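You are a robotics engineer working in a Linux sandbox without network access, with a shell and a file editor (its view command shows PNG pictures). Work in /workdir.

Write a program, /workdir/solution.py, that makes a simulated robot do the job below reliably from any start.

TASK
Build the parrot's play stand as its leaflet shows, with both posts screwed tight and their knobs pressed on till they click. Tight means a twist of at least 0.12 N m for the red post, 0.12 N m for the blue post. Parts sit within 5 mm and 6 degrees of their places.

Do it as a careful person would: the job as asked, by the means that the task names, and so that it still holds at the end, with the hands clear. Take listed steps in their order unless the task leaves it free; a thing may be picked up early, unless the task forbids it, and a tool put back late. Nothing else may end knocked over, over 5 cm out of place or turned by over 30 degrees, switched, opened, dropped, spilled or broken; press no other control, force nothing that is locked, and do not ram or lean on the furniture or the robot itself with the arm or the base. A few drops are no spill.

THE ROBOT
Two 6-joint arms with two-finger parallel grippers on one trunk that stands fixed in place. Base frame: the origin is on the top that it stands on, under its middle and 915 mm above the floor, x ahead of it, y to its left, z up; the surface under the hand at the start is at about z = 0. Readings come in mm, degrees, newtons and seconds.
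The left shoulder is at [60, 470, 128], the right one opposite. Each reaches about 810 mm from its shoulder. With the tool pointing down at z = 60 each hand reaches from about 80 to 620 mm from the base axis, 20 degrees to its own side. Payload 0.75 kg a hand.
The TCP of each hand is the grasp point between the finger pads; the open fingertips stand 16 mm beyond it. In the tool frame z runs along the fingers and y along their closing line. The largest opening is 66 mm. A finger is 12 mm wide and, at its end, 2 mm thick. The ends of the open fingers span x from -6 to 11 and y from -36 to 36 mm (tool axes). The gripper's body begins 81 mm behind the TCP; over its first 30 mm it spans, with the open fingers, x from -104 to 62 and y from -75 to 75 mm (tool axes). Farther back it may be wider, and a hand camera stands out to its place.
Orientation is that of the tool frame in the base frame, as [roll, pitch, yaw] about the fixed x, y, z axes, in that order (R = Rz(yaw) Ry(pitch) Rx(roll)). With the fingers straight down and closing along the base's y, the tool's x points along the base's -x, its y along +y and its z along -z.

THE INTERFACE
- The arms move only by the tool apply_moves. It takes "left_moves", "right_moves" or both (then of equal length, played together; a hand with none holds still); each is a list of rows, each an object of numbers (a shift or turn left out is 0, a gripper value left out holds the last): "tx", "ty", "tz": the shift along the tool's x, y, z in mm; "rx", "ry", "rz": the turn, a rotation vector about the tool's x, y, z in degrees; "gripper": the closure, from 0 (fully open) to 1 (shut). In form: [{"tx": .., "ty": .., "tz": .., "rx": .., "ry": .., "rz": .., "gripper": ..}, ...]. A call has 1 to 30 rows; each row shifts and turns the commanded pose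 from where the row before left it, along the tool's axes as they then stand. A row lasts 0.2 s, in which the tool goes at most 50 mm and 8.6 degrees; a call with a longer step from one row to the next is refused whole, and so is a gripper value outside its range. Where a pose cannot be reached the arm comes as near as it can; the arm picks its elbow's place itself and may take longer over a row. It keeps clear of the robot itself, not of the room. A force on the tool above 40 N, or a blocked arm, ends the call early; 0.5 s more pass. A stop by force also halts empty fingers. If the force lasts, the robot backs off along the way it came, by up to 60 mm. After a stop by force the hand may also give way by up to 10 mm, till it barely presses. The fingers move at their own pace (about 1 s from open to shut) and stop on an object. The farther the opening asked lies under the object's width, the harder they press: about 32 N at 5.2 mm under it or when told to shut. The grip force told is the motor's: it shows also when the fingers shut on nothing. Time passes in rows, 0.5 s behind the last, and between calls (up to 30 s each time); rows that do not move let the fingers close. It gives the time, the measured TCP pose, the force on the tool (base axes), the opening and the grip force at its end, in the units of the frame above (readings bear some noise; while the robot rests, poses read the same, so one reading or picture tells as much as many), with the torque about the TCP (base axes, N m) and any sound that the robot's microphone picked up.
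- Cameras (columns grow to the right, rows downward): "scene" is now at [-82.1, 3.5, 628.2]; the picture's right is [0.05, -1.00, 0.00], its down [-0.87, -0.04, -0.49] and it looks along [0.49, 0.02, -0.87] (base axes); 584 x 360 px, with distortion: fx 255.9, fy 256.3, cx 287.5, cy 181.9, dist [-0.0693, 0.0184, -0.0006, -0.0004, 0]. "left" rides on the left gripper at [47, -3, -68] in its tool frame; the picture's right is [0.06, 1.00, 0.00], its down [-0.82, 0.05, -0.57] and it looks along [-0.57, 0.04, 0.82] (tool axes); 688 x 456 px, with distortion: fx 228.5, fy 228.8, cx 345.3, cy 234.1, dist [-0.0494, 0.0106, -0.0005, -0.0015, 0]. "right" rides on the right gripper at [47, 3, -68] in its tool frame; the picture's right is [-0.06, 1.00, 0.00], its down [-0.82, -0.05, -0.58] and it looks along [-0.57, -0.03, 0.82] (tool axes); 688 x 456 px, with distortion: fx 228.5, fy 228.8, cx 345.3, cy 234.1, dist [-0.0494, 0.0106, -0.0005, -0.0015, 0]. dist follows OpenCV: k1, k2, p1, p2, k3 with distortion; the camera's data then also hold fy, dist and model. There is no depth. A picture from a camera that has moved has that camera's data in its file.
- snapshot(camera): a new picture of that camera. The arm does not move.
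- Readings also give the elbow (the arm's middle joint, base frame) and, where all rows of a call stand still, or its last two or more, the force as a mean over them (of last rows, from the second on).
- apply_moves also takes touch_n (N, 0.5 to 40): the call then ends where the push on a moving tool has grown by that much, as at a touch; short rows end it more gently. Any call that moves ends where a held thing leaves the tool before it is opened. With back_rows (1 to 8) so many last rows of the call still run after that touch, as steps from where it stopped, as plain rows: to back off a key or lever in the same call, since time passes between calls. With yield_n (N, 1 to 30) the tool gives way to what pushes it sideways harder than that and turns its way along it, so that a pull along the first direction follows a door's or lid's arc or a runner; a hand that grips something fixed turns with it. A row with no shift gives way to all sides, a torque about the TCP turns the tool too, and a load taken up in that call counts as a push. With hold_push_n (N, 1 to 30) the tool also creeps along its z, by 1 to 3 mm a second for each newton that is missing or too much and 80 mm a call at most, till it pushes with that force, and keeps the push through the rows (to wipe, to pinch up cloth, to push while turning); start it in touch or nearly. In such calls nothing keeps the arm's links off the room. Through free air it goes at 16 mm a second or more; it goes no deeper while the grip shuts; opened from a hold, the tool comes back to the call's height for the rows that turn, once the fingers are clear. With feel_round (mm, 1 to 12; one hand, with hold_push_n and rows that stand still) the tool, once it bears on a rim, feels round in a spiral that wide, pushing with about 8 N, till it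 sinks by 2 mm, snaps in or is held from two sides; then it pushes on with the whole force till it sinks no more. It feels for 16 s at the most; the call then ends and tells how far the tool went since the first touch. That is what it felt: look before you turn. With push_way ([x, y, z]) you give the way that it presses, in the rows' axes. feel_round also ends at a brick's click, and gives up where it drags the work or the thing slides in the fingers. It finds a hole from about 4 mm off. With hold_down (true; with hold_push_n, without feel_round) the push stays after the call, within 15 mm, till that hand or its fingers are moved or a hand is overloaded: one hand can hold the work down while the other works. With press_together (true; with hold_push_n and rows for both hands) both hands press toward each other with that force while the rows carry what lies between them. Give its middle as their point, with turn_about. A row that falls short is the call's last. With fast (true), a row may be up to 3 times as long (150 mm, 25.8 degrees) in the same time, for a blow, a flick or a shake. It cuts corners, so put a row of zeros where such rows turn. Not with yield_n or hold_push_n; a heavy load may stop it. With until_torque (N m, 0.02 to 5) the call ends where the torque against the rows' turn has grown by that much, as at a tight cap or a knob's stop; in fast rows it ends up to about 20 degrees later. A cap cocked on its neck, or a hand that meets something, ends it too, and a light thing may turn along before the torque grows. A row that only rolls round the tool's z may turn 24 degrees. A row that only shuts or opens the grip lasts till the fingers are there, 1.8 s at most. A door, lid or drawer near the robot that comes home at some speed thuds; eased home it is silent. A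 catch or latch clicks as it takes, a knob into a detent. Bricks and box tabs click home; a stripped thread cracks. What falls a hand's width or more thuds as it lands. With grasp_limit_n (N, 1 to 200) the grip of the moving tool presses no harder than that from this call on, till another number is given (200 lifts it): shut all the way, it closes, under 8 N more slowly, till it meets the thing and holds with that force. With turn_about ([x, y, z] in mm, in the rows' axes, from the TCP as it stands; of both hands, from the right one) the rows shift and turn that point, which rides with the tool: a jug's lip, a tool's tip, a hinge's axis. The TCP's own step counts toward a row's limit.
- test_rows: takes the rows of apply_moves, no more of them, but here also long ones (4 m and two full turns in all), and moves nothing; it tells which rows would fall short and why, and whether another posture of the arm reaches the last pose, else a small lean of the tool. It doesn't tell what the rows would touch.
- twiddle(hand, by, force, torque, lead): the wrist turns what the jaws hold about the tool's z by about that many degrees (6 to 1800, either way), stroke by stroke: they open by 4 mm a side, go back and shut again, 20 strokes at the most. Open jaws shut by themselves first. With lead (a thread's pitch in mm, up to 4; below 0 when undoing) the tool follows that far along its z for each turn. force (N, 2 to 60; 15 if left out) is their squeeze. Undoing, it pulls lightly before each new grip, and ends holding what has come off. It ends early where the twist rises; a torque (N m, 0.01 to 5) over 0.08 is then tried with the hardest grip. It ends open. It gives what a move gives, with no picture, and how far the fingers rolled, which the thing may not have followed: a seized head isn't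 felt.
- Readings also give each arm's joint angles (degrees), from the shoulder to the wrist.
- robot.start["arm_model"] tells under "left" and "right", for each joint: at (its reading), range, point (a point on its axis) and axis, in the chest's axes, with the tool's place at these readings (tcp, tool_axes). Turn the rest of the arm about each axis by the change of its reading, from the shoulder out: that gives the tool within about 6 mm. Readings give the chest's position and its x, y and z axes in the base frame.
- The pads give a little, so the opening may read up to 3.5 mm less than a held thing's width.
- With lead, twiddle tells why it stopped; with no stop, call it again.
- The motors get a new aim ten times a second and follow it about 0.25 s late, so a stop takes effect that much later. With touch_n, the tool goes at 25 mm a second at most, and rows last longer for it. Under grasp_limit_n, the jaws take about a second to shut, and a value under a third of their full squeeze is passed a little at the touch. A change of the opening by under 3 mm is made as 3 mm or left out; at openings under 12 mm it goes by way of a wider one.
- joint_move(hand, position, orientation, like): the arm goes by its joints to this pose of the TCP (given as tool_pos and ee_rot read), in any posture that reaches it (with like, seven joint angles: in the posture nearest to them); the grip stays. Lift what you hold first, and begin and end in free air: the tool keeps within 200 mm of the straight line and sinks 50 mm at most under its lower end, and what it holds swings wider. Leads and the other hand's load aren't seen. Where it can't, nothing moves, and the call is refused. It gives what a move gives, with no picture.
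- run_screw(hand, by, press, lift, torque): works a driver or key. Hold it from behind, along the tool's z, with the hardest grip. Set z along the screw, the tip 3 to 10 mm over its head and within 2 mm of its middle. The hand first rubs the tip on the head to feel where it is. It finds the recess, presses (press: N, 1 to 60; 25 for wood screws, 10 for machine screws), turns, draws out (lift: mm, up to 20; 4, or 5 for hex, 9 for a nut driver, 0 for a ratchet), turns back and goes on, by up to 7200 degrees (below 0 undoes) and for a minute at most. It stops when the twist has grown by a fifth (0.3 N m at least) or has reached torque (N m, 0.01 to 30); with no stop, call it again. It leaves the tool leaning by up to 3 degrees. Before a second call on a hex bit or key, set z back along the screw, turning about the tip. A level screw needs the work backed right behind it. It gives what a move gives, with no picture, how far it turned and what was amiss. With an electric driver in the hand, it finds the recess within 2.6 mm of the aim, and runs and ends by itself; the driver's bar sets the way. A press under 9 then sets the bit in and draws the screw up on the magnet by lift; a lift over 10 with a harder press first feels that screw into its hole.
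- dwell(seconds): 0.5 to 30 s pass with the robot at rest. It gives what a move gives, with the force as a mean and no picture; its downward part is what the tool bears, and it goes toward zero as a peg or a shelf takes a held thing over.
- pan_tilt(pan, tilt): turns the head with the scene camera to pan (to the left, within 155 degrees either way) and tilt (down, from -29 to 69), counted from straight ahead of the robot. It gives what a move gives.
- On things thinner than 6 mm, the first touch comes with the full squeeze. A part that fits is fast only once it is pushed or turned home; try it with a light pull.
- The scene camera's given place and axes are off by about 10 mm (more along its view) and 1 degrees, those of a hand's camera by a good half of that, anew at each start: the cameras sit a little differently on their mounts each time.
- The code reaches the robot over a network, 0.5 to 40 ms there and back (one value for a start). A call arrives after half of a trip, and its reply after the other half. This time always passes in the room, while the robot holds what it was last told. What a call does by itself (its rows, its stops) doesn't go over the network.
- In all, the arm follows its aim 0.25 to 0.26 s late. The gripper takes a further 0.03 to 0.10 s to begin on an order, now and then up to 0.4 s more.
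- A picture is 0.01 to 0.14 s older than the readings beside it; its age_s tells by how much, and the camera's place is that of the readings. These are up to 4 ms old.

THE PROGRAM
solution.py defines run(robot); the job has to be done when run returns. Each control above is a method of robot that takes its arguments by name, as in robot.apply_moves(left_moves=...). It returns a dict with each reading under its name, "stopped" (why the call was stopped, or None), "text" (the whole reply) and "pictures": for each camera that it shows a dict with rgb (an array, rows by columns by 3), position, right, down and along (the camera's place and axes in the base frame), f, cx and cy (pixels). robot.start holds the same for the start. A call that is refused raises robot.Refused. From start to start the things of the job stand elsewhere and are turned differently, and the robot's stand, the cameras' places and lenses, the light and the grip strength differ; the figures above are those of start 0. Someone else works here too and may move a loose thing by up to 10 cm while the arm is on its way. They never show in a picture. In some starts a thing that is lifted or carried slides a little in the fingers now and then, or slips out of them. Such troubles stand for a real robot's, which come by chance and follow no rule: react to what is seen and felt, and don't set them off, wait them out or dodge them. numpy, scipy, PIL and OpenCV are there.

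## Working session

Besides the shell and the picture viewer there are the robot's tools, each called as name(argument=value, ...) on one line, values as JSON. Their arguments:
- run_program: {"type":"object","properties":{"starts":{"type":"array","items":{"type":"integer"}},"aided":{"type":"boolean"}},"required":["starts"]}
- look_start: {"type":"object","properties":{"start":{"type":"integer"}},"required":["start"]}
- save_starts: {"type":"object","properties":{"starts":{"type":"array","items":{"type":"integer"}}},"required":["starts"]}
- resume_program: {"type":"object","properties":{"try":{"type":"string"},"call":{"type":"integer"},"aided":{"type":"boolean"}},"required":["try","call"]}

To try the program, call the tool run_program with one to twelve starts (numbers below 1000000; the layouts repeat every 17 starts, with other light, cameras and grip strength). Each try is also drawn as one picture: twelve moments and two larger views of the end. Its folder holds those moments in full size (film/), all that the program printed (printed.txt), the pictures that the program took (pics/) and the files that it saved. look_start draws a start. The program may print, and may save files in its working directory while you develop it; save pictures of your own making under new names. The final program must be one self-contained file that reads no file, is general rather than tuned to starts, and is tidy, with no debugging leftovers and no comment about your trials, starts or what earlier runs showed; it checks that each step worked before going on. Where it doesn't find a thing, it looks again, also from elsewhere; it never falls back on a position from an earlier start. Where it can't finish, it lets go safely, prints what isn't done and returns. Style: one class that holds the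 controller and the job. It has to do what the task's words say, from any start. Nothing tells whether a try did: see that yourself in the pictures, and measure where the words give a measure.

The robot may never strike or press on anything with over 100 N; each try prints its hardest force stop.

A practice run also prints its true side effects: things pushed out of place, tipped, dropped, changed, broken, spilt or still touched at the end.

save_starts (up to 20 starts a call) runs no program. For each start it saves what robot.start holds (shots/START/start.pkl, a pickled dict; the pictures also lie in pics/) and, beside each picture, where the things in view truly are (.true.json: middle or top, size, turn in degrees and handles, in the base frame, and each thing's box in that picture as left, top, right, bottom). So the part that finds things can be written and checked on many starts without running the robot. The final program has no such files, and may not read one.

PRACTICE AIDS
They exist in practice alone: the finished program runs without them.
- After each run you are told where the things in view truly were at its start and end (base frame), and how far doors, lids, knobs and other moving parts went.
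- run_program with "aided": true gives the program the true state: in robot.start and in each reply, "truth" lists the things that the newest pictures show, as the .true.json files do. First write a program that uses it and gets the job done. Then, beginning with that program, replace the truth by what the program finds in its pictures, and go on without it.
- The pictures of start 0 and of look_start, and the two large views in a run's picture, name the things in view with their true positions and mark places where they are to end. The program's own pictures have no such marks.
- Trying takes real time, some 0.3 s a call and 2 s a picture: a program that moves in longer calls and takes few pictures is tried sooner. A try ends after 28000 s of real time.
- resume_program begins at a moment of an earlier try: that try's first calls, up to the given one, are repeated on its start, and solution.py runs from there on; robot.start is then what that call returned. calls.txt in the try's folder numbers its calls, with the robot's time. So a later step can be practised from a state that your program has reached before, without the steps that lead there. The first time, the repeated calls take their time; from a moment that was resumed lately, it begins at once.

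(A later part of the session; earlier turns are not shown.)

```bash
cd /workdir; cat src/f_belief.py src/h_survey.py
```

```text
# ---------------------------------------------------------------- the controller and the job

PLAY = np.array([1.0, 1.0, 1.0, 0.22, 0.22, 0.22])  # how far a tool may lie from where its arm's model puts it
MISFIT = np.array([0.12, 0.12, 0.12, 0.0012, 0.0012, 0.0012, 0.35])  # of a shape in one picture: mm, radians, pixels
STEP_SCATTER = np.array([0.08, 0.12, 0.1, 0.06, 0.06, 0.06])  # by how much each joint misses a small step
WORK_AREA = np.array([[70.0, -630.0], [500.0, 450.0]])
SURVEY_SPOTS = {'left': [(250, 60), (240, 250)], 'right': [(260, -200), (340, -390)]}
TALLEST_PART = 215.0
SURROUNDINGS = [shape(solids=[solid]) for solid in (
    box(475, 600, -200, 200, 0, 100), box(505, 600, -640, 460, 0, 150), box(600, 660, -640, 460, 0, 330),
    box(410, 620, -800, -640, 0, 340), drum(50, 0, 70), box(-150, 18, -32, 32, 0, 120), box(-150, 0, -25, 25, 0, 220),
    box(-150, -25, -25, 25, 0, 560), box(-150, -10, -60, 60, 560, 700))]


class Trouble(Exception):
    """A step did not go as it should."""


class PlayStandBuilder:
    """Keeps a belief about the arms, cameras and parts, corrects it from pictures, and builds the stand.

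    The belief is a tree of nodes, each with its pose in its parent's frame, and one covariance over all of them.
    """

    def __init__(self, robot):
        self.robot = robot
        self.reading = robot.start
        self.covariance = np.zeros((0, 0))
        self.nodes = []
        self.fixed = self.new_unknowns(np.zeros(6))
        self.arms = {hand: self.new_arm(hand) for hand in HANDS}
        self.cameras = {hand: arm.camera for hand, arm in self.arms.items()}
        self.cameras['scene'] = self.new_node(None, camera_pose(robot.start['pictures']['scene']), (9, 9, 11, 1, 1, 1))
        self.things = {name: self.new_node(None, None, np.zeros(6), name=name, form=form, built=False, share=0.0, shown=0.0,
                                           kind=[word for word in name.split() if word in STYLES or word == 'base'][0])
                       for name, form in kit().items()}
        self.base = self.things['base']
        self.surveying, self.watching = True, False

    # ------------------------------------------------------------ belief

    def new_unknowns(self, spreads):
        count = len(self.covariance)
        self.covariance = np.pad(self.covariance, (0, len(spreads)))
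        self.covariance[count:, count:] = np.diag(np.square(spreads))
        return np.arange(count, count + len(spreads))

    def new_node(self, parent, place, spreads, arm=None, **more):
        self.nodes.append(Record(parent=parent, place=place, at=self.new_unknowns(spreads), arm=arm, **more))
        return self.nodes[-1]

    def new_arm(self, hand):
        """An arm's unknowns: its stand, each joint's offset and sag, the play that is left, and the camera's mount."""
        q = joints_of(self.reading, hand)
        told = links(hand, q)[0]
        arm = Record(hand=hand, q=q, aim=told, aim_known=False, held=None, closure=0.0, opening=OPEN, errors=np.zeros(12),
                     lead=np.zeros(6), trail=TRAIL.copy(), trail_covariance=TRAIL_SPREAD[:, None] ** 2 * np.eye(3),
                     at=self.new_unknowns([1.2, 1.2, 1.2, 2.2, 2.2, 2.5, 0, 0.12, 0.2, 0.5, 0.5, 0]),
                     mount=inverse(told) @ camera_pose(self.robot.start['pictures'][hand]))
        stand = self.new_node(None, pose(SHOULDERS[hand]), (2, 2, 2, 0.3, 0.3, 0))
        arm.tool = self.new_node(stand, np.eye(4), PLAY, arm)
        arm.camera = self.new_node(arm.tool, arm.mount, (6, 6, 6, 0.5, 0.5, 0.5))
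        return arm

    def locate(self, node):
        """The pose of a node, and how each unknown would shift and turn it (as a twist about the origin)."""
        outer, slopes = self.locate(node.parent) if node.parent else (np.eye(4), np.zeros((6, len(self.covariance))))
        if node.arm:
            arm, load = node.arm, burdens(node.arm.hand, node.arm.q)
            outer = outer @ pose(-SHOULDERS[arm.hand])
            tool, points, axes = links(arm.hand, arm.q + arm.errors[:6] + arm.errors[6:] * load)
            joints = twists(apply(outer, points), axes @ outer[:3, :3].T)
            slopes[:, arm.at] = np.c_[joints, joints * load]
            outer = outer @ tool
        place = outer @ node.place
        slopes[:3, node.at[:3]] = outer[:3, :3]
        slopes[:, node.at[3:]] = twists(place[:3, 3], outer[:3, :3].T)
        return place, slopes

    def where(self, node):
        return self.locate(node)[0]

    def known(self):
        return [thing for thing in self.things.values() if thing.place is not None]

    def put(self, thing, place, spreads, parent=None):
        """Starts the belief about a thing afresh; place and spreads are in the frame of its new parent."""
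        thing.parent, thing.place = parent, place
        self.covariance[thing.at] = self.covariance[:, thing.at] = 0
        self.loosen(thing, spreads)

    def loosen(self, node, spreads):
        self.covariance[node.at, node.at] += np.square(spreads)

    def allow_slip(self, arm, amount):
        """Allows for the held thing having slid between the pads by about so much, or swung about them."""
        thing = arm.held
        ways = block_diag(np.eye(3), np.eye(3))
        ways[:3, 3:] = twists(6 * Z - thing.place[:3, 3], np.eye(3))[:3]
        ways *= amount * np.array([1, 0.3, 1, 0.5, 2, 0.5])
        self.covariance[np.ix_(thing.at, thing.at)] += ways @ ways.T

    def correct(self, change):
        for node in self.nodes:
            if node.place is not None:
                node.place = nudged(node.place, change[node.at])
        for arm in self.arms.values():
            arm.errors = arm.errors + change[arm.at]

    def follow(self, arm, q):
        """Takes in new joint angles; the farther the tool went, the less is known of its play."""
        step = gap(links(arm.hand, arm.q)[0], links(arm.hand, q)[0])
        arm.q = q
        kept = np.exp(-(length(step[:3]) + 3 * length(step[3:])) / 250)
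        arm.tool.place = nudged(np.eye(4), kept * gap(np.eye(4), arm.tool.place))
        self.covariance[arm.tool.at] *= kept
        self.covariance[:, arm.tool.at] *= kept
        self.loosen(arm.tool, PLAY * np.sqrt((1.08 if step.any() else 1.02) - kept ** 2))

    def note(self, reading):
        self.reading = reading
        for hand, arm in self.arms.items():
            self.follow(arm, joints_of(reading, hand))
            arm.opening = max(reading[hand + '_opening'], 0.0)
        return reading

    # ------------------------------------------------------------ seeing

    def study(self, camera, picture, things, spheres):
        """Corrects the belief so that the things lie on their edges in the picture.

        Each thing is left with how many of its edge points showed and the share of them that matched.
        """
        change, trusted, count = np.zeros(len(self.covariance)), np.ones(len(things)), len(things)
        for rounds in range(12):
            picture.pose, eye_slopes = self.locate(camera)
            places, slopes = zip(*[self.locate(thing) for thing in things])
            marks = visible_marks(picture, [(thing.form, place) for thing, place in zip(things, places)], spheres)
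            owned = (marks.owners == np.arange(count)[:, None]).astype(float)
            if not len(marks.points):
                shown = share = np.zeros(count)
                break
            middles = np.array([apply(place, thing.form.middle) for thing, place in zip(things, places)])
            moves = np.array(slopes) - eye_slopes
            moves[:, :3] += np.cross(moves[:, 3:], middles[:, :, None], axis=1)
            linked = moves.reshape(6 * count, -1) @ self.covariance
            expected = linked @ moves.reshape(6 * count, -1).T
            grain = np.maximum(0.4 * length(marks.slopes), 1.0)
            rates = np.c_[marks.slopes, cross(marks.points - middles[marks.owners], marks.slopes), grain]
            own = expected.reshape(count, 6, count, 6)[np.arange(count), :, np.arange(count)]
            scatter = np.sqrt(np.abs(np.einsum('ni,nij,nj->n', rates[:, :6], own[marks.owners], rates[:, :6])))
            extra = np.minimum(3 * scatter, 45) * 0.6 ** rounds
            reaches = 2 * grain + extra
            offsets, found = find_edges(picture, marks, reaches)
            last = rounds > 0 and np.percentile(extra / grain, 95) < 1.2 or rounds == 11
            misses, so_far = -offsets, (moves @ change).ravel()
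            for narrowing in (2, 3, 4, 5, 5):
                widths = np.maximum(reaches / narrowing, 0.6 * grain)
                weights = (found * marks.weights * trusted[marks.owners] / np.maximum(widths, 0.9 * grain) ** 2
                           / (1 + (misses / widths) ** 2) ** 1.5)
                firm = ((owned * weights) @ (rates[:, :, None] * rates[:, None]).reshape(-1, 49)).reshape(-1, 7, 7)
                pull = ((owned * weights * offsets) @ rates)[..., None]
                eased = np.linalg.solve(np.eye(7) + firm * MISFIT ** 2, np.concatenate([firm, pull], 2))
                firm = block_diag(*eased[:, :6, :6])
                gain = np.linalg.inv(np.eye(6 * count) + firm @ expected)
                total = linked.T @ gain @ (firm @ so_far + eased[:, :6, 7].ravel())
                misses = ((moves @ (total - change))[marks.owners] * rates[:, :6]).sum(1) - offsets
                shown = owned @ marks.weights
                share = owned @ (marks.weights * found * (np.abs(misses) < 1.1 * grain)) / np.maximum(shown, 1)
                if last and narrowing == 4:
                    trusted = (share > 0.3) & (shown > 4)
            self.correct(total - change)
            change = total
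            if last:
                self.covariance -= linked.T @ gain @ firm @ linked
                self.covariance = (self.covariance + self.covariance.T) / 2
                break
        picture.pose = self.where(camera)
        for k, thing in enumerate(things):
            thing.shown, thing.share = shown[k], share[k]

    def take_picture(self, name, data=None):
        """A picture with its camera's believed pose; that of a hand has its own fingers blanked out."""
        picture = develop(data or self.robot.snapshot(camera=name)['pictures'][name])
        if name in HANDS:
            arm = self.arms[name]
            if arm.opening > OPEN - 1 and np.trace(self.covariance[np.ix_(arm.camera.at, arm.camera.at)]) > 0.25:
                fingers = Record(parent=arm.tool, place=np.eye(4), at=self.fixed, arm=None, form=finger_shape(OPEN))
                self.study(arm.camera, picture, [fingers], np.zeros((0, 4)))
            blank_fingers(picture, arm.camera.place, arm.opening)
        picture.pose = self.where(self.cameras[name])
        return picture

    def other_arms(self, name):
        return np.vstack([self.arm_spheres(arm) for hand, arm in self.arms.items() if hand != name])

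    def look(self, name, picture=None):
        """Takes a picture and corrects the belief from it, with more doubt where it does not match at first."""
        picture = picture or self.take_picture(name)
        things, spheres, before, best = self.known(), self.other_arms(name), self.memory(), None
        for doubt in (0, 1, 3):
            self.recall(before)
            for arm in self.arms.values():
                self.loosen(arm.tool, doubt * PLAY * (arm.hand == name))
                if arm.held:
                    self.allow_slip(arm, doubt)
            self.loosen(self.base, doubt * np.array([1.5, 1.5, 0, 0, 0, 0.5]))
            self.study(self.cameras[name], picture, things, spheres)
            matches = [(thing.share, thing.shown) for thing in things]
            score = sum(share * np.sqrt(shown) for share, shown in matches) / max(sum(np.sqrt(shown) for _, shown in matches), 1)
            main = min([thing.share for thing in things if thing.shown > 20 and (thing is self.base or self.holder(thing))], default=1)
            if best is None or score + main > best[0] + 0.06:
                best = (score + main, self.memory(), matches)
            if score > 0.6 and main > 0.6:
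                break
        self.recall(best[1])
        for thing, (share, shown) in zip(things, best[2]):
            thing.share, thing.shown = share, shown
        picture.pose = self.where(self.cameras[name])
        return picture

    def holder(self, thing):
        return next((arm for arm in self.arms.values() if arm.held is thing), None)

    def pin(self, name, picture, thing, found):
        """Corrects the belief so that the thing shows about where a search of the picture has found it."""
        points = thing.form.middle + (0.6 * thing.form.radius * spokes(4) if thing.form.period else np.zeros((1, 3)))
        place, slopes = self.locate(thing)
        slopes = slopes - self.locate(self.cameras[name])[1]
        misses = (pixels_of(picture, apply(found, points)) - pixels_of(picture, apply(place, points))).ravel()
        rates = np.vstack([(pixels_of(picture, point + np.eye(3)) - pixels_of(picture, point)).T
                           @ (slopes[:3] + np.cross(slopes[3:], point, axis=0)) for point in apply(place, points)])
        noise = (4 if thing is self.base else 2.5) ** 2 * np.eye(len(misses))
        gain = self.covariance @ rates.T @ np.linalg.inv(rates @ self.covariance @ rates.T + noise)
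        self.covariance -= gain @ rates @ self.covariance
        self.correct(gain @ misses)
        picture.pose = self.where(self.cameras[name])

    def memory(self):
        return ([(node.parent, node.place) for node in self.nodes], [arm.errors for arm in self.arms.values()],
                self.covariance.copy())

    def recall(self, memory):
        for node, (parent, place) in zip(self.nodes, memory[0]):
            node.parent, node.place = parent, place
        for arm, errors in zip(self.arms.values(), memory[1]):
            arm.errors = errors
        self.covariance = memory[2].copy()

    def find(self, name, picture, thing, area=WORK_AREA, floor=TRAY_FLOOR, slack=0.5, afresh=True):
        """Searches a picture for a thing that stands on a floor within the area, and tells whether it was there.

        Unless afresh, the thing is taken to be where it was and the camera to be off.
        """
        camera, before, best = self.cameras[name], self.memory(), (0.0, None)
        others = [other for other in self.known() if other is not thing]
        spheres = np.vstack([self.other_arms(name), *[moved_spheres(self.where(other), other.form.beads)
                                                       for other in others if other is not self.base]])
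        places = [(score, place) for score, place in likely_places(picture, thing.form, floor, *area, 2.0)[:40]
                  if score > 0.45 and (not afresh or self.room(moved_spheres(place, thing.form.beads), others).min() > -4)]
        for score, place in places[:4]:
            if afresh:
                self.put(thing, place, (100, 100, slack, 0.3, 0.3, 30 if thing.form.period else 0))
            self.pin(name, picture, thing, place)
            self.study(camera, picture, [thing], spheres)
            self.report('  cand', thing.name, name, round(float(score), 2), place[:2, 3], round(thing.share, 2), round(thing.shown))
            if thing.share > 0.5 and thing.shown > 10 and score * thing.share > best[0]:
                best = (score * thing.share, self.memory())
            self.recall(before)
            picture.pose = self.where(camera)
            if best[0] > 0.7:
                break
        if best[1]:
            self.recall(best[1])
            picture.pose = self.where(camera)
        return best[1] is not None

    def report(self, *words):
        print(*words)

    # ------------------------------------------------------------ finding the parts

    def survey(self):
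        """Finds every part, and learns how each arm and camera lies to its readings."""
        for arm in self.arms.values():
            self.take_picture(arm.hand, self.robot.start['pictures'][arm.hand])
            self.park(arm)
        picture = self.take_picture('scene')
        self.find('scene', picture, self.base, floor=0, slack=0.1)
        for name, thing in self.things.items():
            if name.split()[0] in HUES:
                self.find('scene', picture, thing)
        for hand, spots in SURVEY_SPOTS.items():
            for count, spot in enumerate(spots):
                picture = self.view(self.arms[hand], np.array([*spot, 0.0]), 370)
                if count == 0:
                    self.find(hand, picture, self.base, floor=0, afresh=False)
                self.look(hand, picture)
                for thing in self.things.values():
                    if thing.place is None:
                        self.find(hand, picture, thing, np.clip(spot + np.array([[-170], [170]]), *WORK_AREA))
            self.park(self.arms[hand])
        self.surveying = False
```

```bash
cd /workdir; cat src/e_arm.py src/c_parts.py
```

```text
# ---------------------------------------------------------------- the arms

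HANDS = ('left', 'right')
SHOULDERS = {'left': np.array([60.0, 470.0, 128.0]), 'right': np.array([60.0, -470.0, 128.0])}
MIRROR = {'left': np.array([-1, 1, 1, -1, 1, -1]), 'right': np.ones(6)}
UPPER_ARM, ELBOW_BEND, FOREARM, HAND = 305.94, 11.31, 300.0, 200.0
JOINT_LOW, JOINT_HIGH = np.array([-120, -95, 30, -165, -98, -168]), np.array([120, 64, 168, 165, 122, 168])
DOWN = about(1, 180.0)
OPEN = 66.0
LEVERS = np.array([8.0, 8.0, 6.5, 3.5, 4.0, 1.8])  # about how far each joint moves the gripper, per degree
# How far each joint trails its command: per N m that it bears, by friction, and by friction per N m.
TRAIL = np.array([[0, -0.155, -0.13, -0.3, -0.3, 0], [0.27, 0.15, 0.28, 0.12, 0.1, 0.24], [0, 0.07, 0.03, 0, 0, 0]]).T
TRAIL_SPREAD = np.array([[0, 0.03, 0.03, 0.15, 0.15, 0], [0.08, 0.1, 0.1, 0.04, 0.05, 0.08], [0, 0.01, 0.01, 0, 0, 0]]).T


def joints_of(reading, hand):
    return np.delete(np.array(reading[hand + '_joint angles'], float), 2) * MIRROR[hand]


def links(hand, q):
    """The tool's pose, and a point and the axis of each joint.  Joint angles are counted alike for both arms."""
    base = pose(SHOULDERS[hand]) @ about(2, q[..., 0])
    elbow = base @ about(1, q[..., 1] + ELBOW_BEND) @ pose(UPPER_ARM * Z) @ about(1, q[..., 2] - ELBOW_BEND)
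    wrist = elbow @ pose(FOREARM * Z) @ about(2, q[..., 3])
    tool = wrist @ about(1, q[..., 4]) @ about(2, q[..., 5]) @ pose(HAND * Z)
    return (tool, np.stack([t[..., :3, 3] for t in (base, base, elbow, wrist, wrist, wrist)], -2),
            np.stack([t[..., :3, k] for t, k in zip((base, base, elbow, wrist, wrist, tool), (2, 1, 1, 2, 1, 2))], -2))


def joints_for(hand, tool, near=np.zeros(6)):
    """The joint angles for a pose of the tool, with the forearm's roll nearest to that of near; NaN out of reach."""
    wrist = tool[..., :3, 3] - HAND * tool[..., :3, 2] - SHOULDERS[hand]
    out, up, span = length(wrist[..., :2]), wrist[..., 2], length(wrist)
    span = np.where((span > 60) & (span < UPPER_ARM + FOREARM), span, np.nan)
    upper = np.arctan2(out, up) - np.arccos((span ** 2 + UPPER_ARM ** 2 - FOREARM ** 2) / (2 * span * UPPER_ARM))
    fore = np.degrees(np.arctan2(out - UPPER_ARM * np.sin(upper), up - UPPER_ARM * np.cos(upper)))
    q1, q2 = np.degrees(np.arctan2(wrist[..., 1], wrist[..., 0])), np.degrees(upper) - ELBOW_BEND
    rest = about(1, -fore) @ about(2, -q1) @ tool
    q4, q5, q6 = np.degrees([np.arctan2(rest[..., 1, 2], rest[..., 0, 2]), np.arccos(np.clip(rest[..., 2, 2], -1, 1)),
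                             np.arctan2(rest[..., 2, 1], -rest[..., 2, 0])])
    flip = np.abs(wrap(q4 - near[..., 3])) > 90
    return np.stack([q1, q2, fore - q2, wrap(q4 + 180 * flip), np.where(flip, -q5, q5), wrap(q6 + 180 * flip)], -1)


def leeway(q):
    """How far the nearest joint is from the end of its useful range."""
    return np.nan_to_num(np.minimum(q - JOINT_LOW, JOINT_HIGH - q).min(-1), nan=-99)


def burdens(hand, q):
    """The torque of the arm's own weight on each joint, in N m."""
    tool, points, axes = links(hand, q)
    centres = np.array([points[1:3].mean(0), points[2:4].mean(0), apply(tool, (-10, 0, -120))])
    weights = np.array([[8, 7.5, 9]] * 2 + [[0, 7.5, 9]] + [[0, 0, 9]] * 3) / 1000
    return (cross(((centres - points[:, None]) * weights[..., None]).sum(1), -Z) * axes).sum(1)


# Spheres (x, y, z, radius) in the tool's frame: a shut finger, from its tip up, and the gripper's body.
FINGER = np.array([(2.7 + x * (11 - 0.34 * z - radius) + 0.03 * (z - 16), 1.2 - 0.1 * z + radius, z, radius)
                   for z, radius in ((14.3, 1.7), (8, 3), (0, 4.5), (-11, 6.5), (-25, 9), (-45, 12)) for x in BOTH]
                  + [(7 * x, 18, -68, 13) for x in BOTH])
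GRIPPER = np.vstack([*[beads(solid, 17) for solid in (box(-19, 19, -80, 80, -106, -73), box(-42, 25, -20, 20, -138, -88),
                                                       box(-40, 40, -40, 40, -175, -130))],
                     [(53, 0, -84, 11), (48, 0, -76, 9), (36, 0, -88, 7)],
                     [(x, y, z, 15) for x, z in ((-94, -111), (-76, -120), (-56, -124)) for y in (-18, 0, 18)]])
TIPS, FINGERS, LIMBS = 12, 2 * len(FINGER), 16  # how many of an arm's spheres, counted from the front or the back


def arm_spheres(hand, q, opening):
    """Spheres that fill the arm."""
    tool, points, _ = links(hand, q)
    fingers = ((FINGER + [0, opening / 2, 0, 0])[:, None] * [[1, 1, 1, 1], [1, -1, 1, 1]]).reshape(-1, 4)
    shares = np.linspace(0, 1, LIMBS // 2)[:, None]
    limbs = np.concatenate([points[..., k, None, :] * (1 - shares) + points[..., k + 1, None, :] * shares for k in (1, 2)], -2)
    return np.concatenate([moved_spheres(tool, np.vstack([fingers, GRIPPER])),
                           np.concatenate([limbs, np.full(limbs.shape[:-1] + (1,), 48.0)], -1)], -2)


# ---------------------------------------------------------------- where each part belongs, and ways to hold it

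def seats():
    """Where each part belongs, in the frame of the base and in the order of the leaflet."""
    foot, shoulder = BASE_TOP - SLOT_DEPTH, BASE_TOP - STUD + SHOULDER
    return {'red post': flat(-POST_X, POST_Y, BASE_TOP - STUD), 'blue post': flat(POST_X, POST_Y, BASE_TOP - STUD),
            'yellow ring': flat(-POST_X, POST_Y, BASE_TOP), 'green ring': flat(POST_X, POST_Y, BASE_TOP),
            'perch': flat(0, POST_Y, shoulder),
            'red knob': flat(-POST_X, POST_Y, shoulder + 18), 'blue knob': flat(POST_X, POST_Y, shoulder + 18),
            'side 1': flat(-SLOT_X, SLOT_Y, foot), 'side 2': flat(SLOT_X, SLOT_Y, foot),
            **{f'rung {k + 1}': flat(0, SLOT_Y + middle, foot + top - NOTCH_DEPTH + PEG) for k, (middle, top) in enumerate(STAIRS)},
            'cup 1': flat(-CUP_X, CUP_Y, BASE_TOP), 'cup 2': flat(CUP_X, CUP_Y, BASE_TOP)}


def hold_at(point, lean=0.0, yaw=0.0, depth=0.0, roll=0.0):
    """A tool pose whose pads close on the point, depth beyond the TCP; it leans with its camera's side down."""
    return pose(point) @ about(0, roll) @ about(2, yaw) @ about(1, -lean) @ DOWN @ pose((-2.5, 0, -depth))


def style(width, opening, turns, holds, rims, within, ends=(0, 0, 0), rest=0.0, back=35.0, squeeze=200):
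    """How a part is handled.

    holds are pairs of a tool pose and a cost, and turns are those that leave the part as it was.  On its way down to
    its seat the part has to pass rims at the given heights, with its ends (this point and the opposite one) aimed
    within so much; it comes to rest at a height of rest.
    """
    return Record(width=width, opening=opening, turns=turns, rims=rims, within=within, rest=rest, back=back, squeeze=squeeze,
                  ends=np.outer(BOTH, ends), holds=np.array([hold for hold, _ in holds]), costs=np.array([cost for _, cost in holds]))


ANY_YAW, EITHER_WAY = about(2, np.arange(0, 360, 15.0)), about(2, np.array([0.0, 180.0]))
STYLES = {
    'post': style(22, 50, ANY_YAW, [(hold_at(height * Z, lean, depth=2), abs(height - 52) / 12 + abs(lean - 56) / 40)
                                    for height in (52, 64, 76, 100) for lean in (56, 68, 80)], [STUD], [0.35], rest=5.7),
    'ring': style(48, OPEN, ANY_YAW, [(hold_at(9.5 * Z, 52, depth=10), 0)], [POST_LENGTH - STUD, SHOULDER - STUD], [3, 0.6]),
    'perch': style(18, 40, EITHER_WAY, [(hold_at((x, 0, 9), lean, 0, 9, roll), abs(x) / 30 + abs(lean) / 50 + abs(roll) / 25)
                                        for x in (0, -25, 25) for lean in (0, -20, 20, 35, 48) for roll in (0, -12, 12, -22, 22)],
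                   [POST_LENGTH - SHOULDER], [0.6], POST_X * X),
    'knob': style(31, 52, ANY_YAW, [(hold_at(12.5 * Z, lean, depth=9), abs(lean - 20) / 30) for lean in (0, 20, 35, 50, 60)], [13], [0.5], rest=5),
    'side': style(8, 32, np.eye(4)[None], [(hold_at((0, y, z), lean, yaw), abs(y - 10) / 30 + abs(z - 72) / 40 + abs(lean) / 60)
                                           for y, z in ((17, 72), (17, 85), (0, 65), (0, 72), (-15, 55)) for yaw in (-90, 90)
                                           for lean in (0, -15, 15, -30, 30, 45)], [SLOT_DEPTH], [0.4], 70 * Y, back=60),
    'rung': style(15, 36, (EITHER_WAY[:, None] @ about(0, np.arange(-50, 51, 10.0))).reshape(-1, 4, 4),
                  [(hold_at((0, 0, 0), lean, depth=10), abs(lean) / 30) for lean in (0, -15, 15, 30)], [NOTCH_DEPTH + 2], [1.0], SLOT_X * X),
    'cup': style(55, OPEN, ANY_YAW, [(hold_at(33 * Z, lean, depth=2), abs(lean) / 30) for lean in (0, 15, 30, 45, 60)], [8.5], [2.5])}
SCREW_HOLD = pose((SHOULDER - 14) * Z) @ DOWN


# ---------------------------------------------------------------- the kit

TRAY_FLOOR, TRAY_RIM, BASE_TOP = 5.0, 13.0, 26.0
POST_X, POST_Y, STUD, SHOULDER, POST_LENGTH = 108.0, 72.0, 14.0, 174.0, 205.0
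SLOT_X, SLOT_Y, SLOT_DEPTH = 45.0, -30.0, 16.0
CUP_X, CUP_Y = 100.0, -55.0
STAIRS = [(-52.5 + 35 * k, 50.0 + 28 * k) for k in range(4)]  # middle and top of each step of a ladder side
NOTCH_DEPTH, PEG = 12.0, 4.4
BOTH = (-1, 1)


def base_shape():
    edges = [prism(rectangle(-140, 140, -110, 110, 0), BASE_TOP * Z, 'wood', 5.0)]
    probes = [(lattice((-125, -65, -20, 20, 65, 125), (-98, -5, 25), [BASE_TOP]), 'wood', 1.0),
              (spokes(24) * [190, 160, 0] + BASE_TOP * Z, 'wood', -0.3)]
    for sign, hue in zip(BOTH, ('red', 'blue')):
        disc = np.array([sign * POST_X, POST_Y, BASE_TOP])
        edges += [circle(disc, Z, 28.7, hue, True),
                  outline(rectangle(sign * SLOT_X - 4.35, sign * SLOT_X + 4.35, SLOT_Y - 70.4, SLOT_Y + 70.4, BASE_TOP),
                          Z, 'dark', True)]
        probes += [(disc + 21 * spokes(8), hue, 1.0), (disc + 37 * spokes(8), hue, -0.5)]
    return shape(edges, solids=[box(-140, 140, -110, 110, 0, BASE_TOP),
                                *[drum(29, BASE_TOP, BASE_TOP + 8.5, sign * CUP_X, CUP_Y) for sign in BOTH]],
                 probes=probes, period=360)


def post_shape(hue):
    """The origin is the tip of the threaded stud."""
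    heights = np.linspace(35, 165, 6)
    return shape([circle(SHOULDER * Z, Z, 11, hue), circle(STUD * Z, -Z, 11, hue), circle(POST_LENGTH * Z, Z, 5, 'wood')],
                 [rod((STUD + 8) * Z, SHOULDER * Z, 11, hue), rod(SHOULDER * Z, (POST_LENGTH - 1) * Z, 5, 'wood')],
                 solids=[drum(3, 0, STUD), drum(11, STUD, SHOULDER), drum(5, SHOULDER, POST_LENGTH)],
                 probes=[(lattice((-4, 4), (-4, 4), heights), hue, 1.0), (lattice((-14, 14), (-14, 14), heights), hue, -0.4),
                         (lattice([0], [0], (0, 200)), hue, -0.3)], rest=3.0)


def ring_shape(hue):
    edges = [circle(13.7 * Z, Z, 12, hue, side=-1)]
    for top, way in ((16, Z), (0, -Z)):
        edges += [circle(top * Z - 2.3 * way, way, 24, hue, bevel=(1, 0)), circle(top * Z, way, 21.7, hue, bevel=(0, 1))]
    return shape(edges, [rod(2 * Z, 14 * Z, 24, hue)], solids=[drum(6, 0.5, 15.5, *17.5 * way[:2]) for way in spokes(12)],
                 probes=[(18 * spokes(12) + 14 * Z, hue, 1.0), (35 * spokes(12) + 9 * Z, hue, -0.7)])


def knob_shape(hue):
    return shape(ball=(11.9 * Z, 15.7, hue), solids=[drum(14.5, 6.5, 17.5), drum(10.5, 0, 23.5)],
                 probes=[(9 * spokes(8) + 12 * Z, hue, 1.0), (25 * spokes(12) + 12 * Z, hue, -2.0)])


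def perch_shape():
    ends = [(sign * POST_X - 12, sign * POST_X + 12) for sign in BOTH]
    along = np.linspace(-114, 114, 14)
    return shape([*[prism(rectangle(*end, -12, 12, 0), 18 * Z, 'wood') for end in ends],
                  *[circle(np.array([sign * POST_X, 0, 18]), Z, 5.5, 'dark', True, step=2) for sign in BOTH]],
                 [rod((-96, 0, 9), (96, 0, 9), 9, 'wood')],
                 solids=[box(-96, 96, -9, 9, 0, 18, 0), *[box(*end, -12, 12, 0, 18) for end in ends]],
                 probes=[(lattice(along, (-4, 4), [10]), 'wood', 1.0), (lattice(along, (-19, 19), [10]), 'wood', -1.0),
                         (lattice((-130, 130), [0], [10]), 'wood', -0.3)], period=180)


def side_shape():
    """A ladder side stands across x, with its tall end toward +y."""
    corners, solids, inside, outside = [(-70, 0), (70, 0)], [], [], [(0, -80, 25), (0, 80, 25), (0, 80, 105)]
    for middle, top in STAIRS[::-1]:
        floor = top - NOTCH_DEPTH
        corners += [(middle + 17.5, top), (middle + 5.1, top), (middle + 5.1, floor), (middle - 5.1, floor),
                    (middle - 5.1, top), (middle - 17.5, top)]
        solids += [box(-4, 4, middle - 17.5, middle + 17.5, 0, floor), box(-4, 4, middle - 17.5, middle - 5.1, floor - 5, top),
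                   box(-4, 4, middle + 5.1, middle + 17.5, floor - 5, top)]
        inside += [(0, middle + shift, height) for shift in (-11, 11) for height in (15, top - 5)]
        outside += [(0, middle - 5, top + 15), (-12, middle, 0), (12, middle, 0)]
    edges = prism([(-4, y, z) for y, z in corners], 8 * X, 'orange')
    return shape([edges[(edges[:, 2] > 12) | (np.abs(edges[:, 1]) > 45)]], solids=solids, period=360,
                 probes=[(np.array(inside, float), 'orange', 1.0), (np.array(outside, float), 'orange', -0.8)])


def rung_shape():
    """The origin is the middle of the rung, which lies along x."""
    along = np.linspace(-35, 35, 6)
    return shape([circle(sign * end * X, sign * X, radius, 'wood', step=2) for sign in BOTH for end, radius in ((39, 7.5), (55, PEG))],
                 [rod(-39 * X, 39 * X, 7.5, 'wood'), *[rod(sign * 39 * X, sign * 55 * X, PEG, 'wood') for sign in BOTH]],
                 solids=[box(-39, 39, -7.5, 7.5, -7.5, 7.5, 0), box(-55, 55, -PEG, PEG, -PEG, PEG, 0)],
                 probes=[(lattice(along, (-3, 3), [0]), 'wood', 0.75), (lattice((-49, 49), [0], [0]), 'wood', 0.25),
                         (lattice(along, (-15, 15), [0]), 'wood', -1.0), (lattice((-64, 64), [0], [0]), 'wood', -0.5)],
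                 period=180, rest=7.3)


def cup_shape():
    return shape([circle(35 * Z, Z, 27.5, 'steel', True)], solids=[drum(22, 0, 18), drum(26, 18, 34)],
                 probes=[(27.5 * way[None] + 35 * Z, 'rim %d' % (k % 12), 1 / 24) for k, way in enumerate(spokes(24))])


def finger_shape(opening):
    """The edges of the fingers that their own camera sees, in the tool's frame."""
    lines = (((7, 0, 16), (-2.4, 0, 15.9), (0, -1, 0.3)), ((-2.4, 0, 15.9), (-28.86, 7.25, -55), (-0.3, -1, 0)),
             ((7.84, 2.43, 14), (15.29, 19.91, -25), (1, 1, 0)))
    return shape([line((a + opening / 2 * Y) * [1, sign, 1], (b + opening / 2 * Y) * [1, sign, 1], (0.3, 0, -1),
                       np.multiply(out, [1, sign, 1]), 'finger', True, 2.0) for a, b, out in lines for sign in BOTH])


def kit():
    """The shape of each thing by its name, in the order in which they are best searched for."""
    return {'base': base_shape(), 'red post': post_shape('red'), 'blue post': post_shape('blue'),
            'red knob': knob_shape('red'), 'blue knob': knob_shape('blue'),
            'yellow ring': ring_shape('yellow'), 'green ring': ring_shape('green'), 'perch': perch_shape(),
            **{f'side {k}': side_shape() for k in (1, 2)}, **{f'rung {k}': rung_shape() for k in (1, 2, 3, 4)},
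            **{f'cup {k}': cup_shape() for k in (1, 2)}}
```

```bash
cd /workdir; cat src/d_vision.py; cat dev/hooks.py; cat dev/o.sh; cat dev/ov.py; cat dev/lk.py
```

```text
# ---------------------------------------------------------------- pictures

# Hue angle (from, to) and saturation (from, to) of each paint in the plane of log(R/G) and log(G/B).
PAINTS = {'wood': (42, 88, 0.1, 0.66), 'red': (-16, 11, 0.45, 9), 'blue': (-142, -98, 0.3, 9),
          'green': (112, 158, 0.28, 9), 'yellow': (69, 100, 0.47, 9), 'orange': (20, 54, 0.5, 9)}


def ramp(value, middle, width):
    return np.clip((value - middle) / width + 0.5, 0, 1)


def camera_pose(data):
    return pose(data['position'], Rotation.from_matrix(np.array([data['right'], data['down'], data['along']]).T).as_matrix())


def develop(data):
    """A picture with its lens, its camera's pose as read, and its colours set against the white."""
    rgb = np.asarray(data['rgb'], np.float32)
    soft = cv2.GaussianBlur(rgb, (0, 0), 0.7)
    log = np.log(soft + 10)
    a, b = log[..., 0] - log[..., 1], log[..., 1] - log[..., 2]
    pale = (soft.min(2) > 100) & (soft.max(2) < 252)
    white = np.zeros(2)
    for reach in (0.2, 0.12, 0.08):
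        near = pale & (np.hypot(a - white[0], b - white[1]) < reach)
        if near.sum() > 1500:
            white = np.array([np.median(a[near]), np.median(b[near])])
    a, b = a - white[0], b - white[1]
    return Record(rgb=soft, light=log.mean(2), hue=np.degrees(np.arctan2(b, a)), strength=np.hypot(a, b),
                  focal=np.array([data['f'], data.get('fy', data['f'])]), centre=np.array([data['cx'], data['cy']]),
                  lens=np.array(data.get('dist', np.zeros(5)), float), size=np.array(rgb.shape[1::-1]),
                  pose=camera_pose(data), free=np.ones(rgb.shape[:2], np.uint8), maps={})


def paint_map(picture, hue):
    """How much each pixel looks like that paint, from 0 to 1."""
    if hue not in picture.maps:
        a0, a1, s0, s1 = PAINTS[hue]
        picture.maps[hue] = (ramp(picture.hue, a0, 10) * ramp(picture.hue, a1, -10) * ramp(picture.strength, s0, 0.5 * s0)
                             * ramp(picture.strength, s1, -0.2) * ramp(picture.rgb.max(2), 45, 25)).astype(np.float32)
    return picture.maps[hue]


def project(picture, points):
    """The pixels of points in the camera's frame; what lies behind the camera comes out far off."""
    k1, k2, p1, p2, k3 = picture.lens
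    depth = np.maximum(points[..., 2], 1e-3)
    x, y = np.clip(points[..., 0] / depth, -3, 3), np.clip(points[..., 1] / depth, -3, 3)
    r2 = x * x + y * y
    radial = 1 + np.minimum(r2, 4) * (k1 + np.minimum(r2, 4) * (k2 + np.minimum(r2, 4) * k3))
    return np.stack([x * radial + 2 * p1 * x * y + p2 * (r2 + 2 * x * x),
                     y * radial + p1 * (r2 + 2 * y * y) + 2 * p2 * x * y], -1) * picture.focal + picture.centre


def pixels_of(picture, points):
    return project(picture, apply(inverse(picture.pose), points))


def sample(image, pixels):
    pixels = pixels.astype(np.float32)
    return cv2.remap(image, pixels[..., 0], pixels[..., 1], cv2.INTER_LINEAR, borderMode=cv2.BORDER_REPLICATE)


def in_view(picture, pixels, border=4):
    inside = ((pixels > border) & (pixels < picture.size - 1 - border)).all(-1)
    index = np.clip(np.rint(pixels), 0, picture.size - 1).astype(int)
    return inside & (picture.free[index[..., 1], index[..., 0]] > 0)


def blank_fingers(picture, mount, opening):
    """Marks the pixels that the camera's own fingers cover."""
    corners = np.array([(-38, 9.8, -80), (-2.4, 0, 16), (8, 0, 17), (8, 2.5, 15), (17, 23, -33), (20, 60, -37), (20, 120, -50)])
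    covered = np.zeros_like(picture.free)
    for sign in BOTH:
        pixels = project(picture, apply(inverse(mount), (corners + opening / 2 * Y) * [1, sign, 1]))
        pixels = np.vstack([pixels, picture.centre + [sign * 900, 500], [pixels[0, 0], picture.centre[1] + 500]])
        cv2.fillPoly(covered, [np.rint(pixels).astype(np.int32)], 1)
    picture.free[cv2.dilate(covered, np.ones((7, 7))) > 0] = 0


def visible_marks(picture, scene, spheres):
    """The contour points of the things in scene, a list of (shape, pose), that nothing hides."""
    eye = picture.pose[:3, 3]
    rows = []
    for owner, (form, place) in enumerate(scene):
        c = contour(form, apply(inverse(place), eye))
        rows.append(np.c_[apply(place, c[:, 0:3]), c[:, 3:6] @ place[:3, :3].T, c[:, 6:9] @ place[:3, :3].T, c[:, 9:],
                          np.full(len(c), owner)])
    rows = np.vstack(rows)
    rows = rows[((rows[:, :3] - eye) @ picture.pose[:3, 2] > 12) & in_view(picture, pixels_of(picture, rows[:, :3]))]
    hidden = behind_spheres(spheres, eye, rows[:, :3])
    for owner, (form, place) in enumerate(scene):
        middle = apply(place, form.middle) - eye
        near = np.flatnonzero(~hidden & (length(cross(unit(rows[:, :3] - eye), middle)) < form.radius))
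        back = inverse(place)
        for solid in form.solids if len(near) else ():
            hidden[near] |= hides(solid, apply(back, eye), apply(back, rows[near, :3]), np.where(rows[near, 11] == owner, -0.7, 0.6))
    rows = rows[~hidden]
    points = rows[:, :3]
    pixels = pixels_of(picture, points)
    slopes = np.stack([(pixels_of(picture, points + 0.1 * axis) - pixels) / 0.1 for axis in (X, Y, Z)], 2)
    along, outward = (slopes @ rows[:, 3:6, None])[..., 0], (slopes @ rows[:, 6:9, None])[..., 0]
    normals = unit(along)[:, ::-1] * [1, -1]
    normals *= np.sign((outward * normals).sum(1, keepdims=True))
    return Record(points=points, pixels=pixels, normals=normals, slopes=(normals[:, :, None] * slopes).sum(1),
                  hues=rows[:, 9].astype(int), owners=rows[:, 11].astype(int),
                  weights=np.minimum(length(along) * rows[:, 10] / 2.5, 1.0))


def find_edges(picture, marks, reaches):
    """Searches across each mark, as far as its reach, for its edge: the offset in pixels and whether there was one."""
    offsets = np.arange(-np.ceil(reaches.max()) - 3, np.ceil(reaches.max()) + 3.1, 0.5)
    grid = marks.pixels[:, None] + offsets[:, None] * marks.normals[:, None]
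    along = marks.normals[:, None, ::-1] * [1, -1]
    colours = (sample(picture.rgb, grid) + sample(picture.rgb, grid + along) + sample(picture.rgb, grid - along)) / 3
    slope = np.zeros(grid.shape[:2])
    slope[:, 1:-1] = length(colours[:, 2:] - colours[:, :-2])
    fits = np.zeros(grid.shape[:2])
    for index in np.unique(marks.hues):
        rows, hue = marks.hues == index, HUES[index]
        values = sample(paint_map(picture, hue) if hue in PAINTS else picture.light, grid[rows])
        inner, outer = np.roll(values, 4, 1), np.roll(values, -4, 1)
        if hue in PAINTS:
            fits[rows] = inner * (1 - 0.7 * outer) * np.minimum(slope[rows] / 14, 1) * ramp(slope[rows], 40, 200)
        elif hue == 'steel':
            fits[rows] = np.minimum(slope[rows] / 60, 1)
        else:
            fits[rows] = np.minimum((outer - inner) / (1.2 if hue == 'dark' else 1.0), 1)
    peak = (slope >= np.roll(slope, 1, 1)) & (slope > np.roll(slope, -1, 1)) & (np.abs(offsets) <= reaches[:, None])
    fits *= peak & (fits > 0.1) & in_view(picture, grid, 2)
    best = np.argmax(fits * np.exp(-(offsets / reaches[:, None]) ** 2), 1)
    rows = np.arange(len(best))
    found = fits[rows, best] > 0
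    best = np.clip(best, 1, len(offsets) - 2)
    left, middle, right = slope[rows, best - 1], slope[rows, best], slope[rows, best + 1]
    fine = np.clip(0.5 * (left - right) / np.minimum(left - 2 * middle + right, -1e-6), -0.5, 0.5)
    return offsets[best] + 0.5 * fine, found


def top_view(picture, hue, xs, ys, height):
    """What shows at each spot of a level: a paint, or for 'rim k' an edge across the k-th of twelve directions."""
    pixels = pixels_of(picture, lattice(xs, ys, [height])).reshape(len(xs), len(ys), 2)
    seen = in_view(picture, pixels)
    if hue in PAINTS:
        return sample(paint_map(picture, hue), pixels) * seen
    down, right = np.gradient(cv2.GaussianBlur(sample(picture.light, pixels), (0, 0), 0.6), xs[1] - xs[0])
    way = spokes(24)[int(hue.split()[1])]
    across, along = np.abs(down * way[0] + right * way[1]), np.abs(down * way[1] - right * way[0])
    return cv2.dilate(np.clip((across - 1.5 * along) / 0.04, 0, 1).astype(np.float32), np.ones((2, 2))) * seen


def likely_places(picture, form, floor, low, high, cell):
    """Where between the corners low and high a shape may stand on a floor: (score up to 1, pose), best first."""
    rim = int(max(np.abs(points[:, :2]).max() for points, _, _ in form.probes) * 1.5 / cell) + 1
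    xs, ys = [np.arange(a - rim * cell, b + rim * cell, cell) for a, b in zip(low, high)]
    size = np.array([len(xs), len(ys)]) - 2 * rim
    best, best_yaw, views = np.full(size, -9.0), np.zeros(size), {}
    for yaw in np.arange(0, max(form.period, 1), 4.0):
        score = np.zeros(size, np.float32)
        for points, hue, weight in form.probes:
            for x, y, z in apply(flat(0, 0, floor + form.rest, yaw), points):
                if (hue, z) not in views:
                    views[hue, z] = top_view(picture, hue, xs, ys, z).astype(np.float32)
                i, j = rim + round(x / cell), rim + round(y / cell)
                score += np.float32(weight / len(points)) * views[hue, z][i:i + size[0], j:j + size[1]]
        best_yaw[score > best] = yaw
        best = np.maximum(best, score)
    best = best / sum(max(weight, 0) for _, _, weight in form.probes)
    smooth = cv2.GaussianBlur(best, (0, 0), 0.8)
    span = 2 * int(15 / cell) + 1
    peaks = np.argwhere((smooth >= cv2.dilate(smooth, np.ones((span, span)))) & (best > 0.2))
    return sorted(((best[i, j], flat(xs[i + rim], ys[j + rim], floor + form.rest, best_yaw[i, j])) for i, j in peaks),
                  key=lambda found: -found[0])
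"""Dev wrapper: logs calls, saves overlays and checkpoints."""
from core import *
import built,traceback
class Spy:
    def __init__(s,robot,B): s.r=robot;s.B=B;s.start=robot.start;s.Refused=robot.Refused;s.calls=0;s.seen={};s.last=robot.start;s.truth=robot.start.get('truth')
    def __getattr__(s,name):
        f=getattr(s.r,name)
        def g(**kw):
            s.calls+=1;r=f(**kw)
            if r.get('truth'):
                s.truth=r['truth']
                held=[a.held.kind for a in s.B.arms.values() if a.held] if hasattr(s.B,'arms') else []
                for t in s.truth:
                    c=np.array(t['centre']);old=s.seen.setdefault(t['name'],[])
                    if not any(length(c-o)<4.5 for o in old):
                        if s.calls>16 and not any(h in t['name'] for h in held): s.B.report('   TRUTH',t['name'],c,t['yaw'],t['tilt'])
                        old.append(c)
            if name not in('snapshot','test_rows'):
                s.last=r;extra=[l for l in r['text'].split('\n') if l and not l.startswith(('left_','right_','clock','chest','head','stops so far')) and 'joints allow' not in l]
                if extra: s.B.report('   TEXT',name,' | '.join(extra))
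            return r
        return g
class Dev(PlayStandBuilder):
    keep=True
    def __init__(s,robot,resume=None):
        s.out=open('out.txt','w');s.t0=time.time();s.n=0;s.moves=[];s.verbose=True
        os.makedirs('ov',exist_ok=True);os.makedirs('lk',exist_ok=True);os.makedirs('cp',exist_ok=True)
        if resume:
            d=pickle.load(open(resume,'rb'));s.__dict__.update(d['state']);s.robot=Spy(robot,s);s.robot.calls=d['calls'];s.reading=robot.start
            for n,f in kit().items(): s.things[n].form=f
        else: super().__init__(Spy(robot,s))
    def report(s,*w):
        print('%4d %5.0f'%(s.robot.calls,s.reading.get('clock',0)),*[round(x,2) if isinstance(x,float) else x for x in w],file=s.out,flush=True)
    def dump(s,path,picture):
        forms={t.name:t.form for t in s.things.values()}
        for t in s.things.values(): t.form=None
        st={k:v for k,v in s.__dict__.items() if k not in('out','robot','t0','reading','moves','lastdata')}
        pickle.dump(dict(state=st,pic=s.lastdata,free=np.packbits(picture.free),truth=s.robot.truth),open(path,'wb'))
        for t in s.things.values(): t.form=forms[t.name]
    def take_picture(s,name,data=None):
        s.lastdata=data or s.robot.snapshot(camera=name)['pictures'][name];s.lastname=name
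        return super().take_picture(name,s.lastdata)
    def checkpoint(s,tag=''):
        st={k:v for k,v in s.__dict__.items() if k not in('out','robot','t0','reading','moves','lastdata')}
        pickle.dump(dict(state=st,calls=s.robot.calls),open('cp/%d.pkl'%s.robot.calls,'wb'));s.report('CHECKPOINT',tag,'real %.0f'%(time.time()-s.t0))
    def look(s,name,picture=None):
        cam=s.cameras[name];picture=picture or s.take_picture(name);p0=s.where(cam)
        if s.keep: s.dump('lk/%d.pkl'%s.robot.calls,picture)
        super().look(name,picture)
        if s.verbose: s.report('  look',name,gap(p0,s.where(cam)),' '.join('%s:%d/%d'%(t.name[0]+t.name.split()[-1][0],100*t.share,t.shown) for t in s.known() if t.shown>(5 if s.verbose==2 else 20) and (s.verbose==2 or t is s.base or t.parent or t.share<.4)))
        cv2.imwrite('ov/%04d_%s.jpg'%(s.robot.calls,name),overlay(s,picture,name,1.5,label='%d %s'%(s.robot.calls,name)),[cv2.IMWRITE_JPEG_QUALITY,90])
        return picture
    def track(s,arm,postures,free=True,**o):
        q0=arm.q.copy();r=super().track(arm,postures,free,**o)
        s.moves.append((arm.hand,q0,[s.as_told(arm,q) for q in postures[-4:]],arm.q.copy(),free,r,len(postures),s.robot.calls))
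        return r
    def errors(s):
        if not s.robot.truth: return
        TR=truth_poses(s.robot.truth);o=[]
        for t in s.known():
            c=[v for k,v in TR.items() if k==t.name or t.name[-1].isdigit() and k[:3]==t.name[:3]]
            if c: P=s.where(t);Q=min(c,key=lambda Q:length(Q[:3,3]-P[:3,3]));o.append('%s %s'%(t.name,(P[:3,3]-Q[:3,3]).round().astype(int)))
        s.report('ERR',' '.join(o))
    def guarded(s,f):
        try: f()
        except Exception: s.report(traceback.format_exc());print(traceback.format_exc()[-400:])
        pickle.dump(s.moves,open('moves.pkl','wb'));s.report('END real %.0f'%(time.time()-s.t0))
#!/bin/bash
# o.sh [from-pattern] : tail of latest out.txt
d=$(ls -d /workdir/runs/* | tail -1); echo $d
if [ -n "$1" ]; then sed -n "/$1/,\$p" $d/out.txt; else cat $d/out.txt; fi | cut -c1-${2:-190}
import sys,glob,cv2,numpy as np,os
os.environ['NOBUILD']='1'
sys.path.insert(0,'/workdir/dev')
from core import tile
d=sys.argv[1] if not sys.argv[1].isdigit() or len(sys.argv[1])==3 and sys.argv[1][0]=='0' and False else None
a=sys.argv[1:]
run=sorted(glob.glob('/workdir/runs/*'))[-1]
if '_' in a[0]: run='/workdir/runs/'+a.pop(0)
crop=None;sc=0.7
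ims=[]
for x in a:
    if x.startswith('c='): crop=[int(v) for v in x[2:].split(',')];continue
    if x.startswith('s='): sc=float(x[2:]);continue
    for f in sorted(glob.glob(run+'/ov/%04d_*.jpg'%int(x))):
        im=cv2.imread(f)
        if crop: im=im[crop[1]:crop[3],crop[0]:crop[2]].copy();cv2.putText(im,x,(5,20),0,0.6,(0,255,255),2)
        ims.append(cv2.resize(im,None,fx=sc,fy=sc,interpolation=cv2.INTER_AREA if sc<1 else cv2.INTER_CUBIC))
tile(ims,max(1,min(len(ims),int(1500/ims[0].shape[1]))))
from core import *
import hooks
def load(run,n):
    d=pickle.load(open('/workdir/runs/%s/lk/%d.pkl'%(run,n),'rb'))
    B=PlayStandBuilder.__new__(PlayStandBuilder);B.__dict__.update(d['state'])
    for k,f in kit().items(): B.things[k].form=f
    p=develop(d['pic']);p.free=np.unpackbits(d['free'])[:p.free.size].reshape(p.free.shape);name=B.lastname
    p.pose=B.where(B.cameras[name]);B.report=lambda *w:print(*w)
    return B,p,name,d
```

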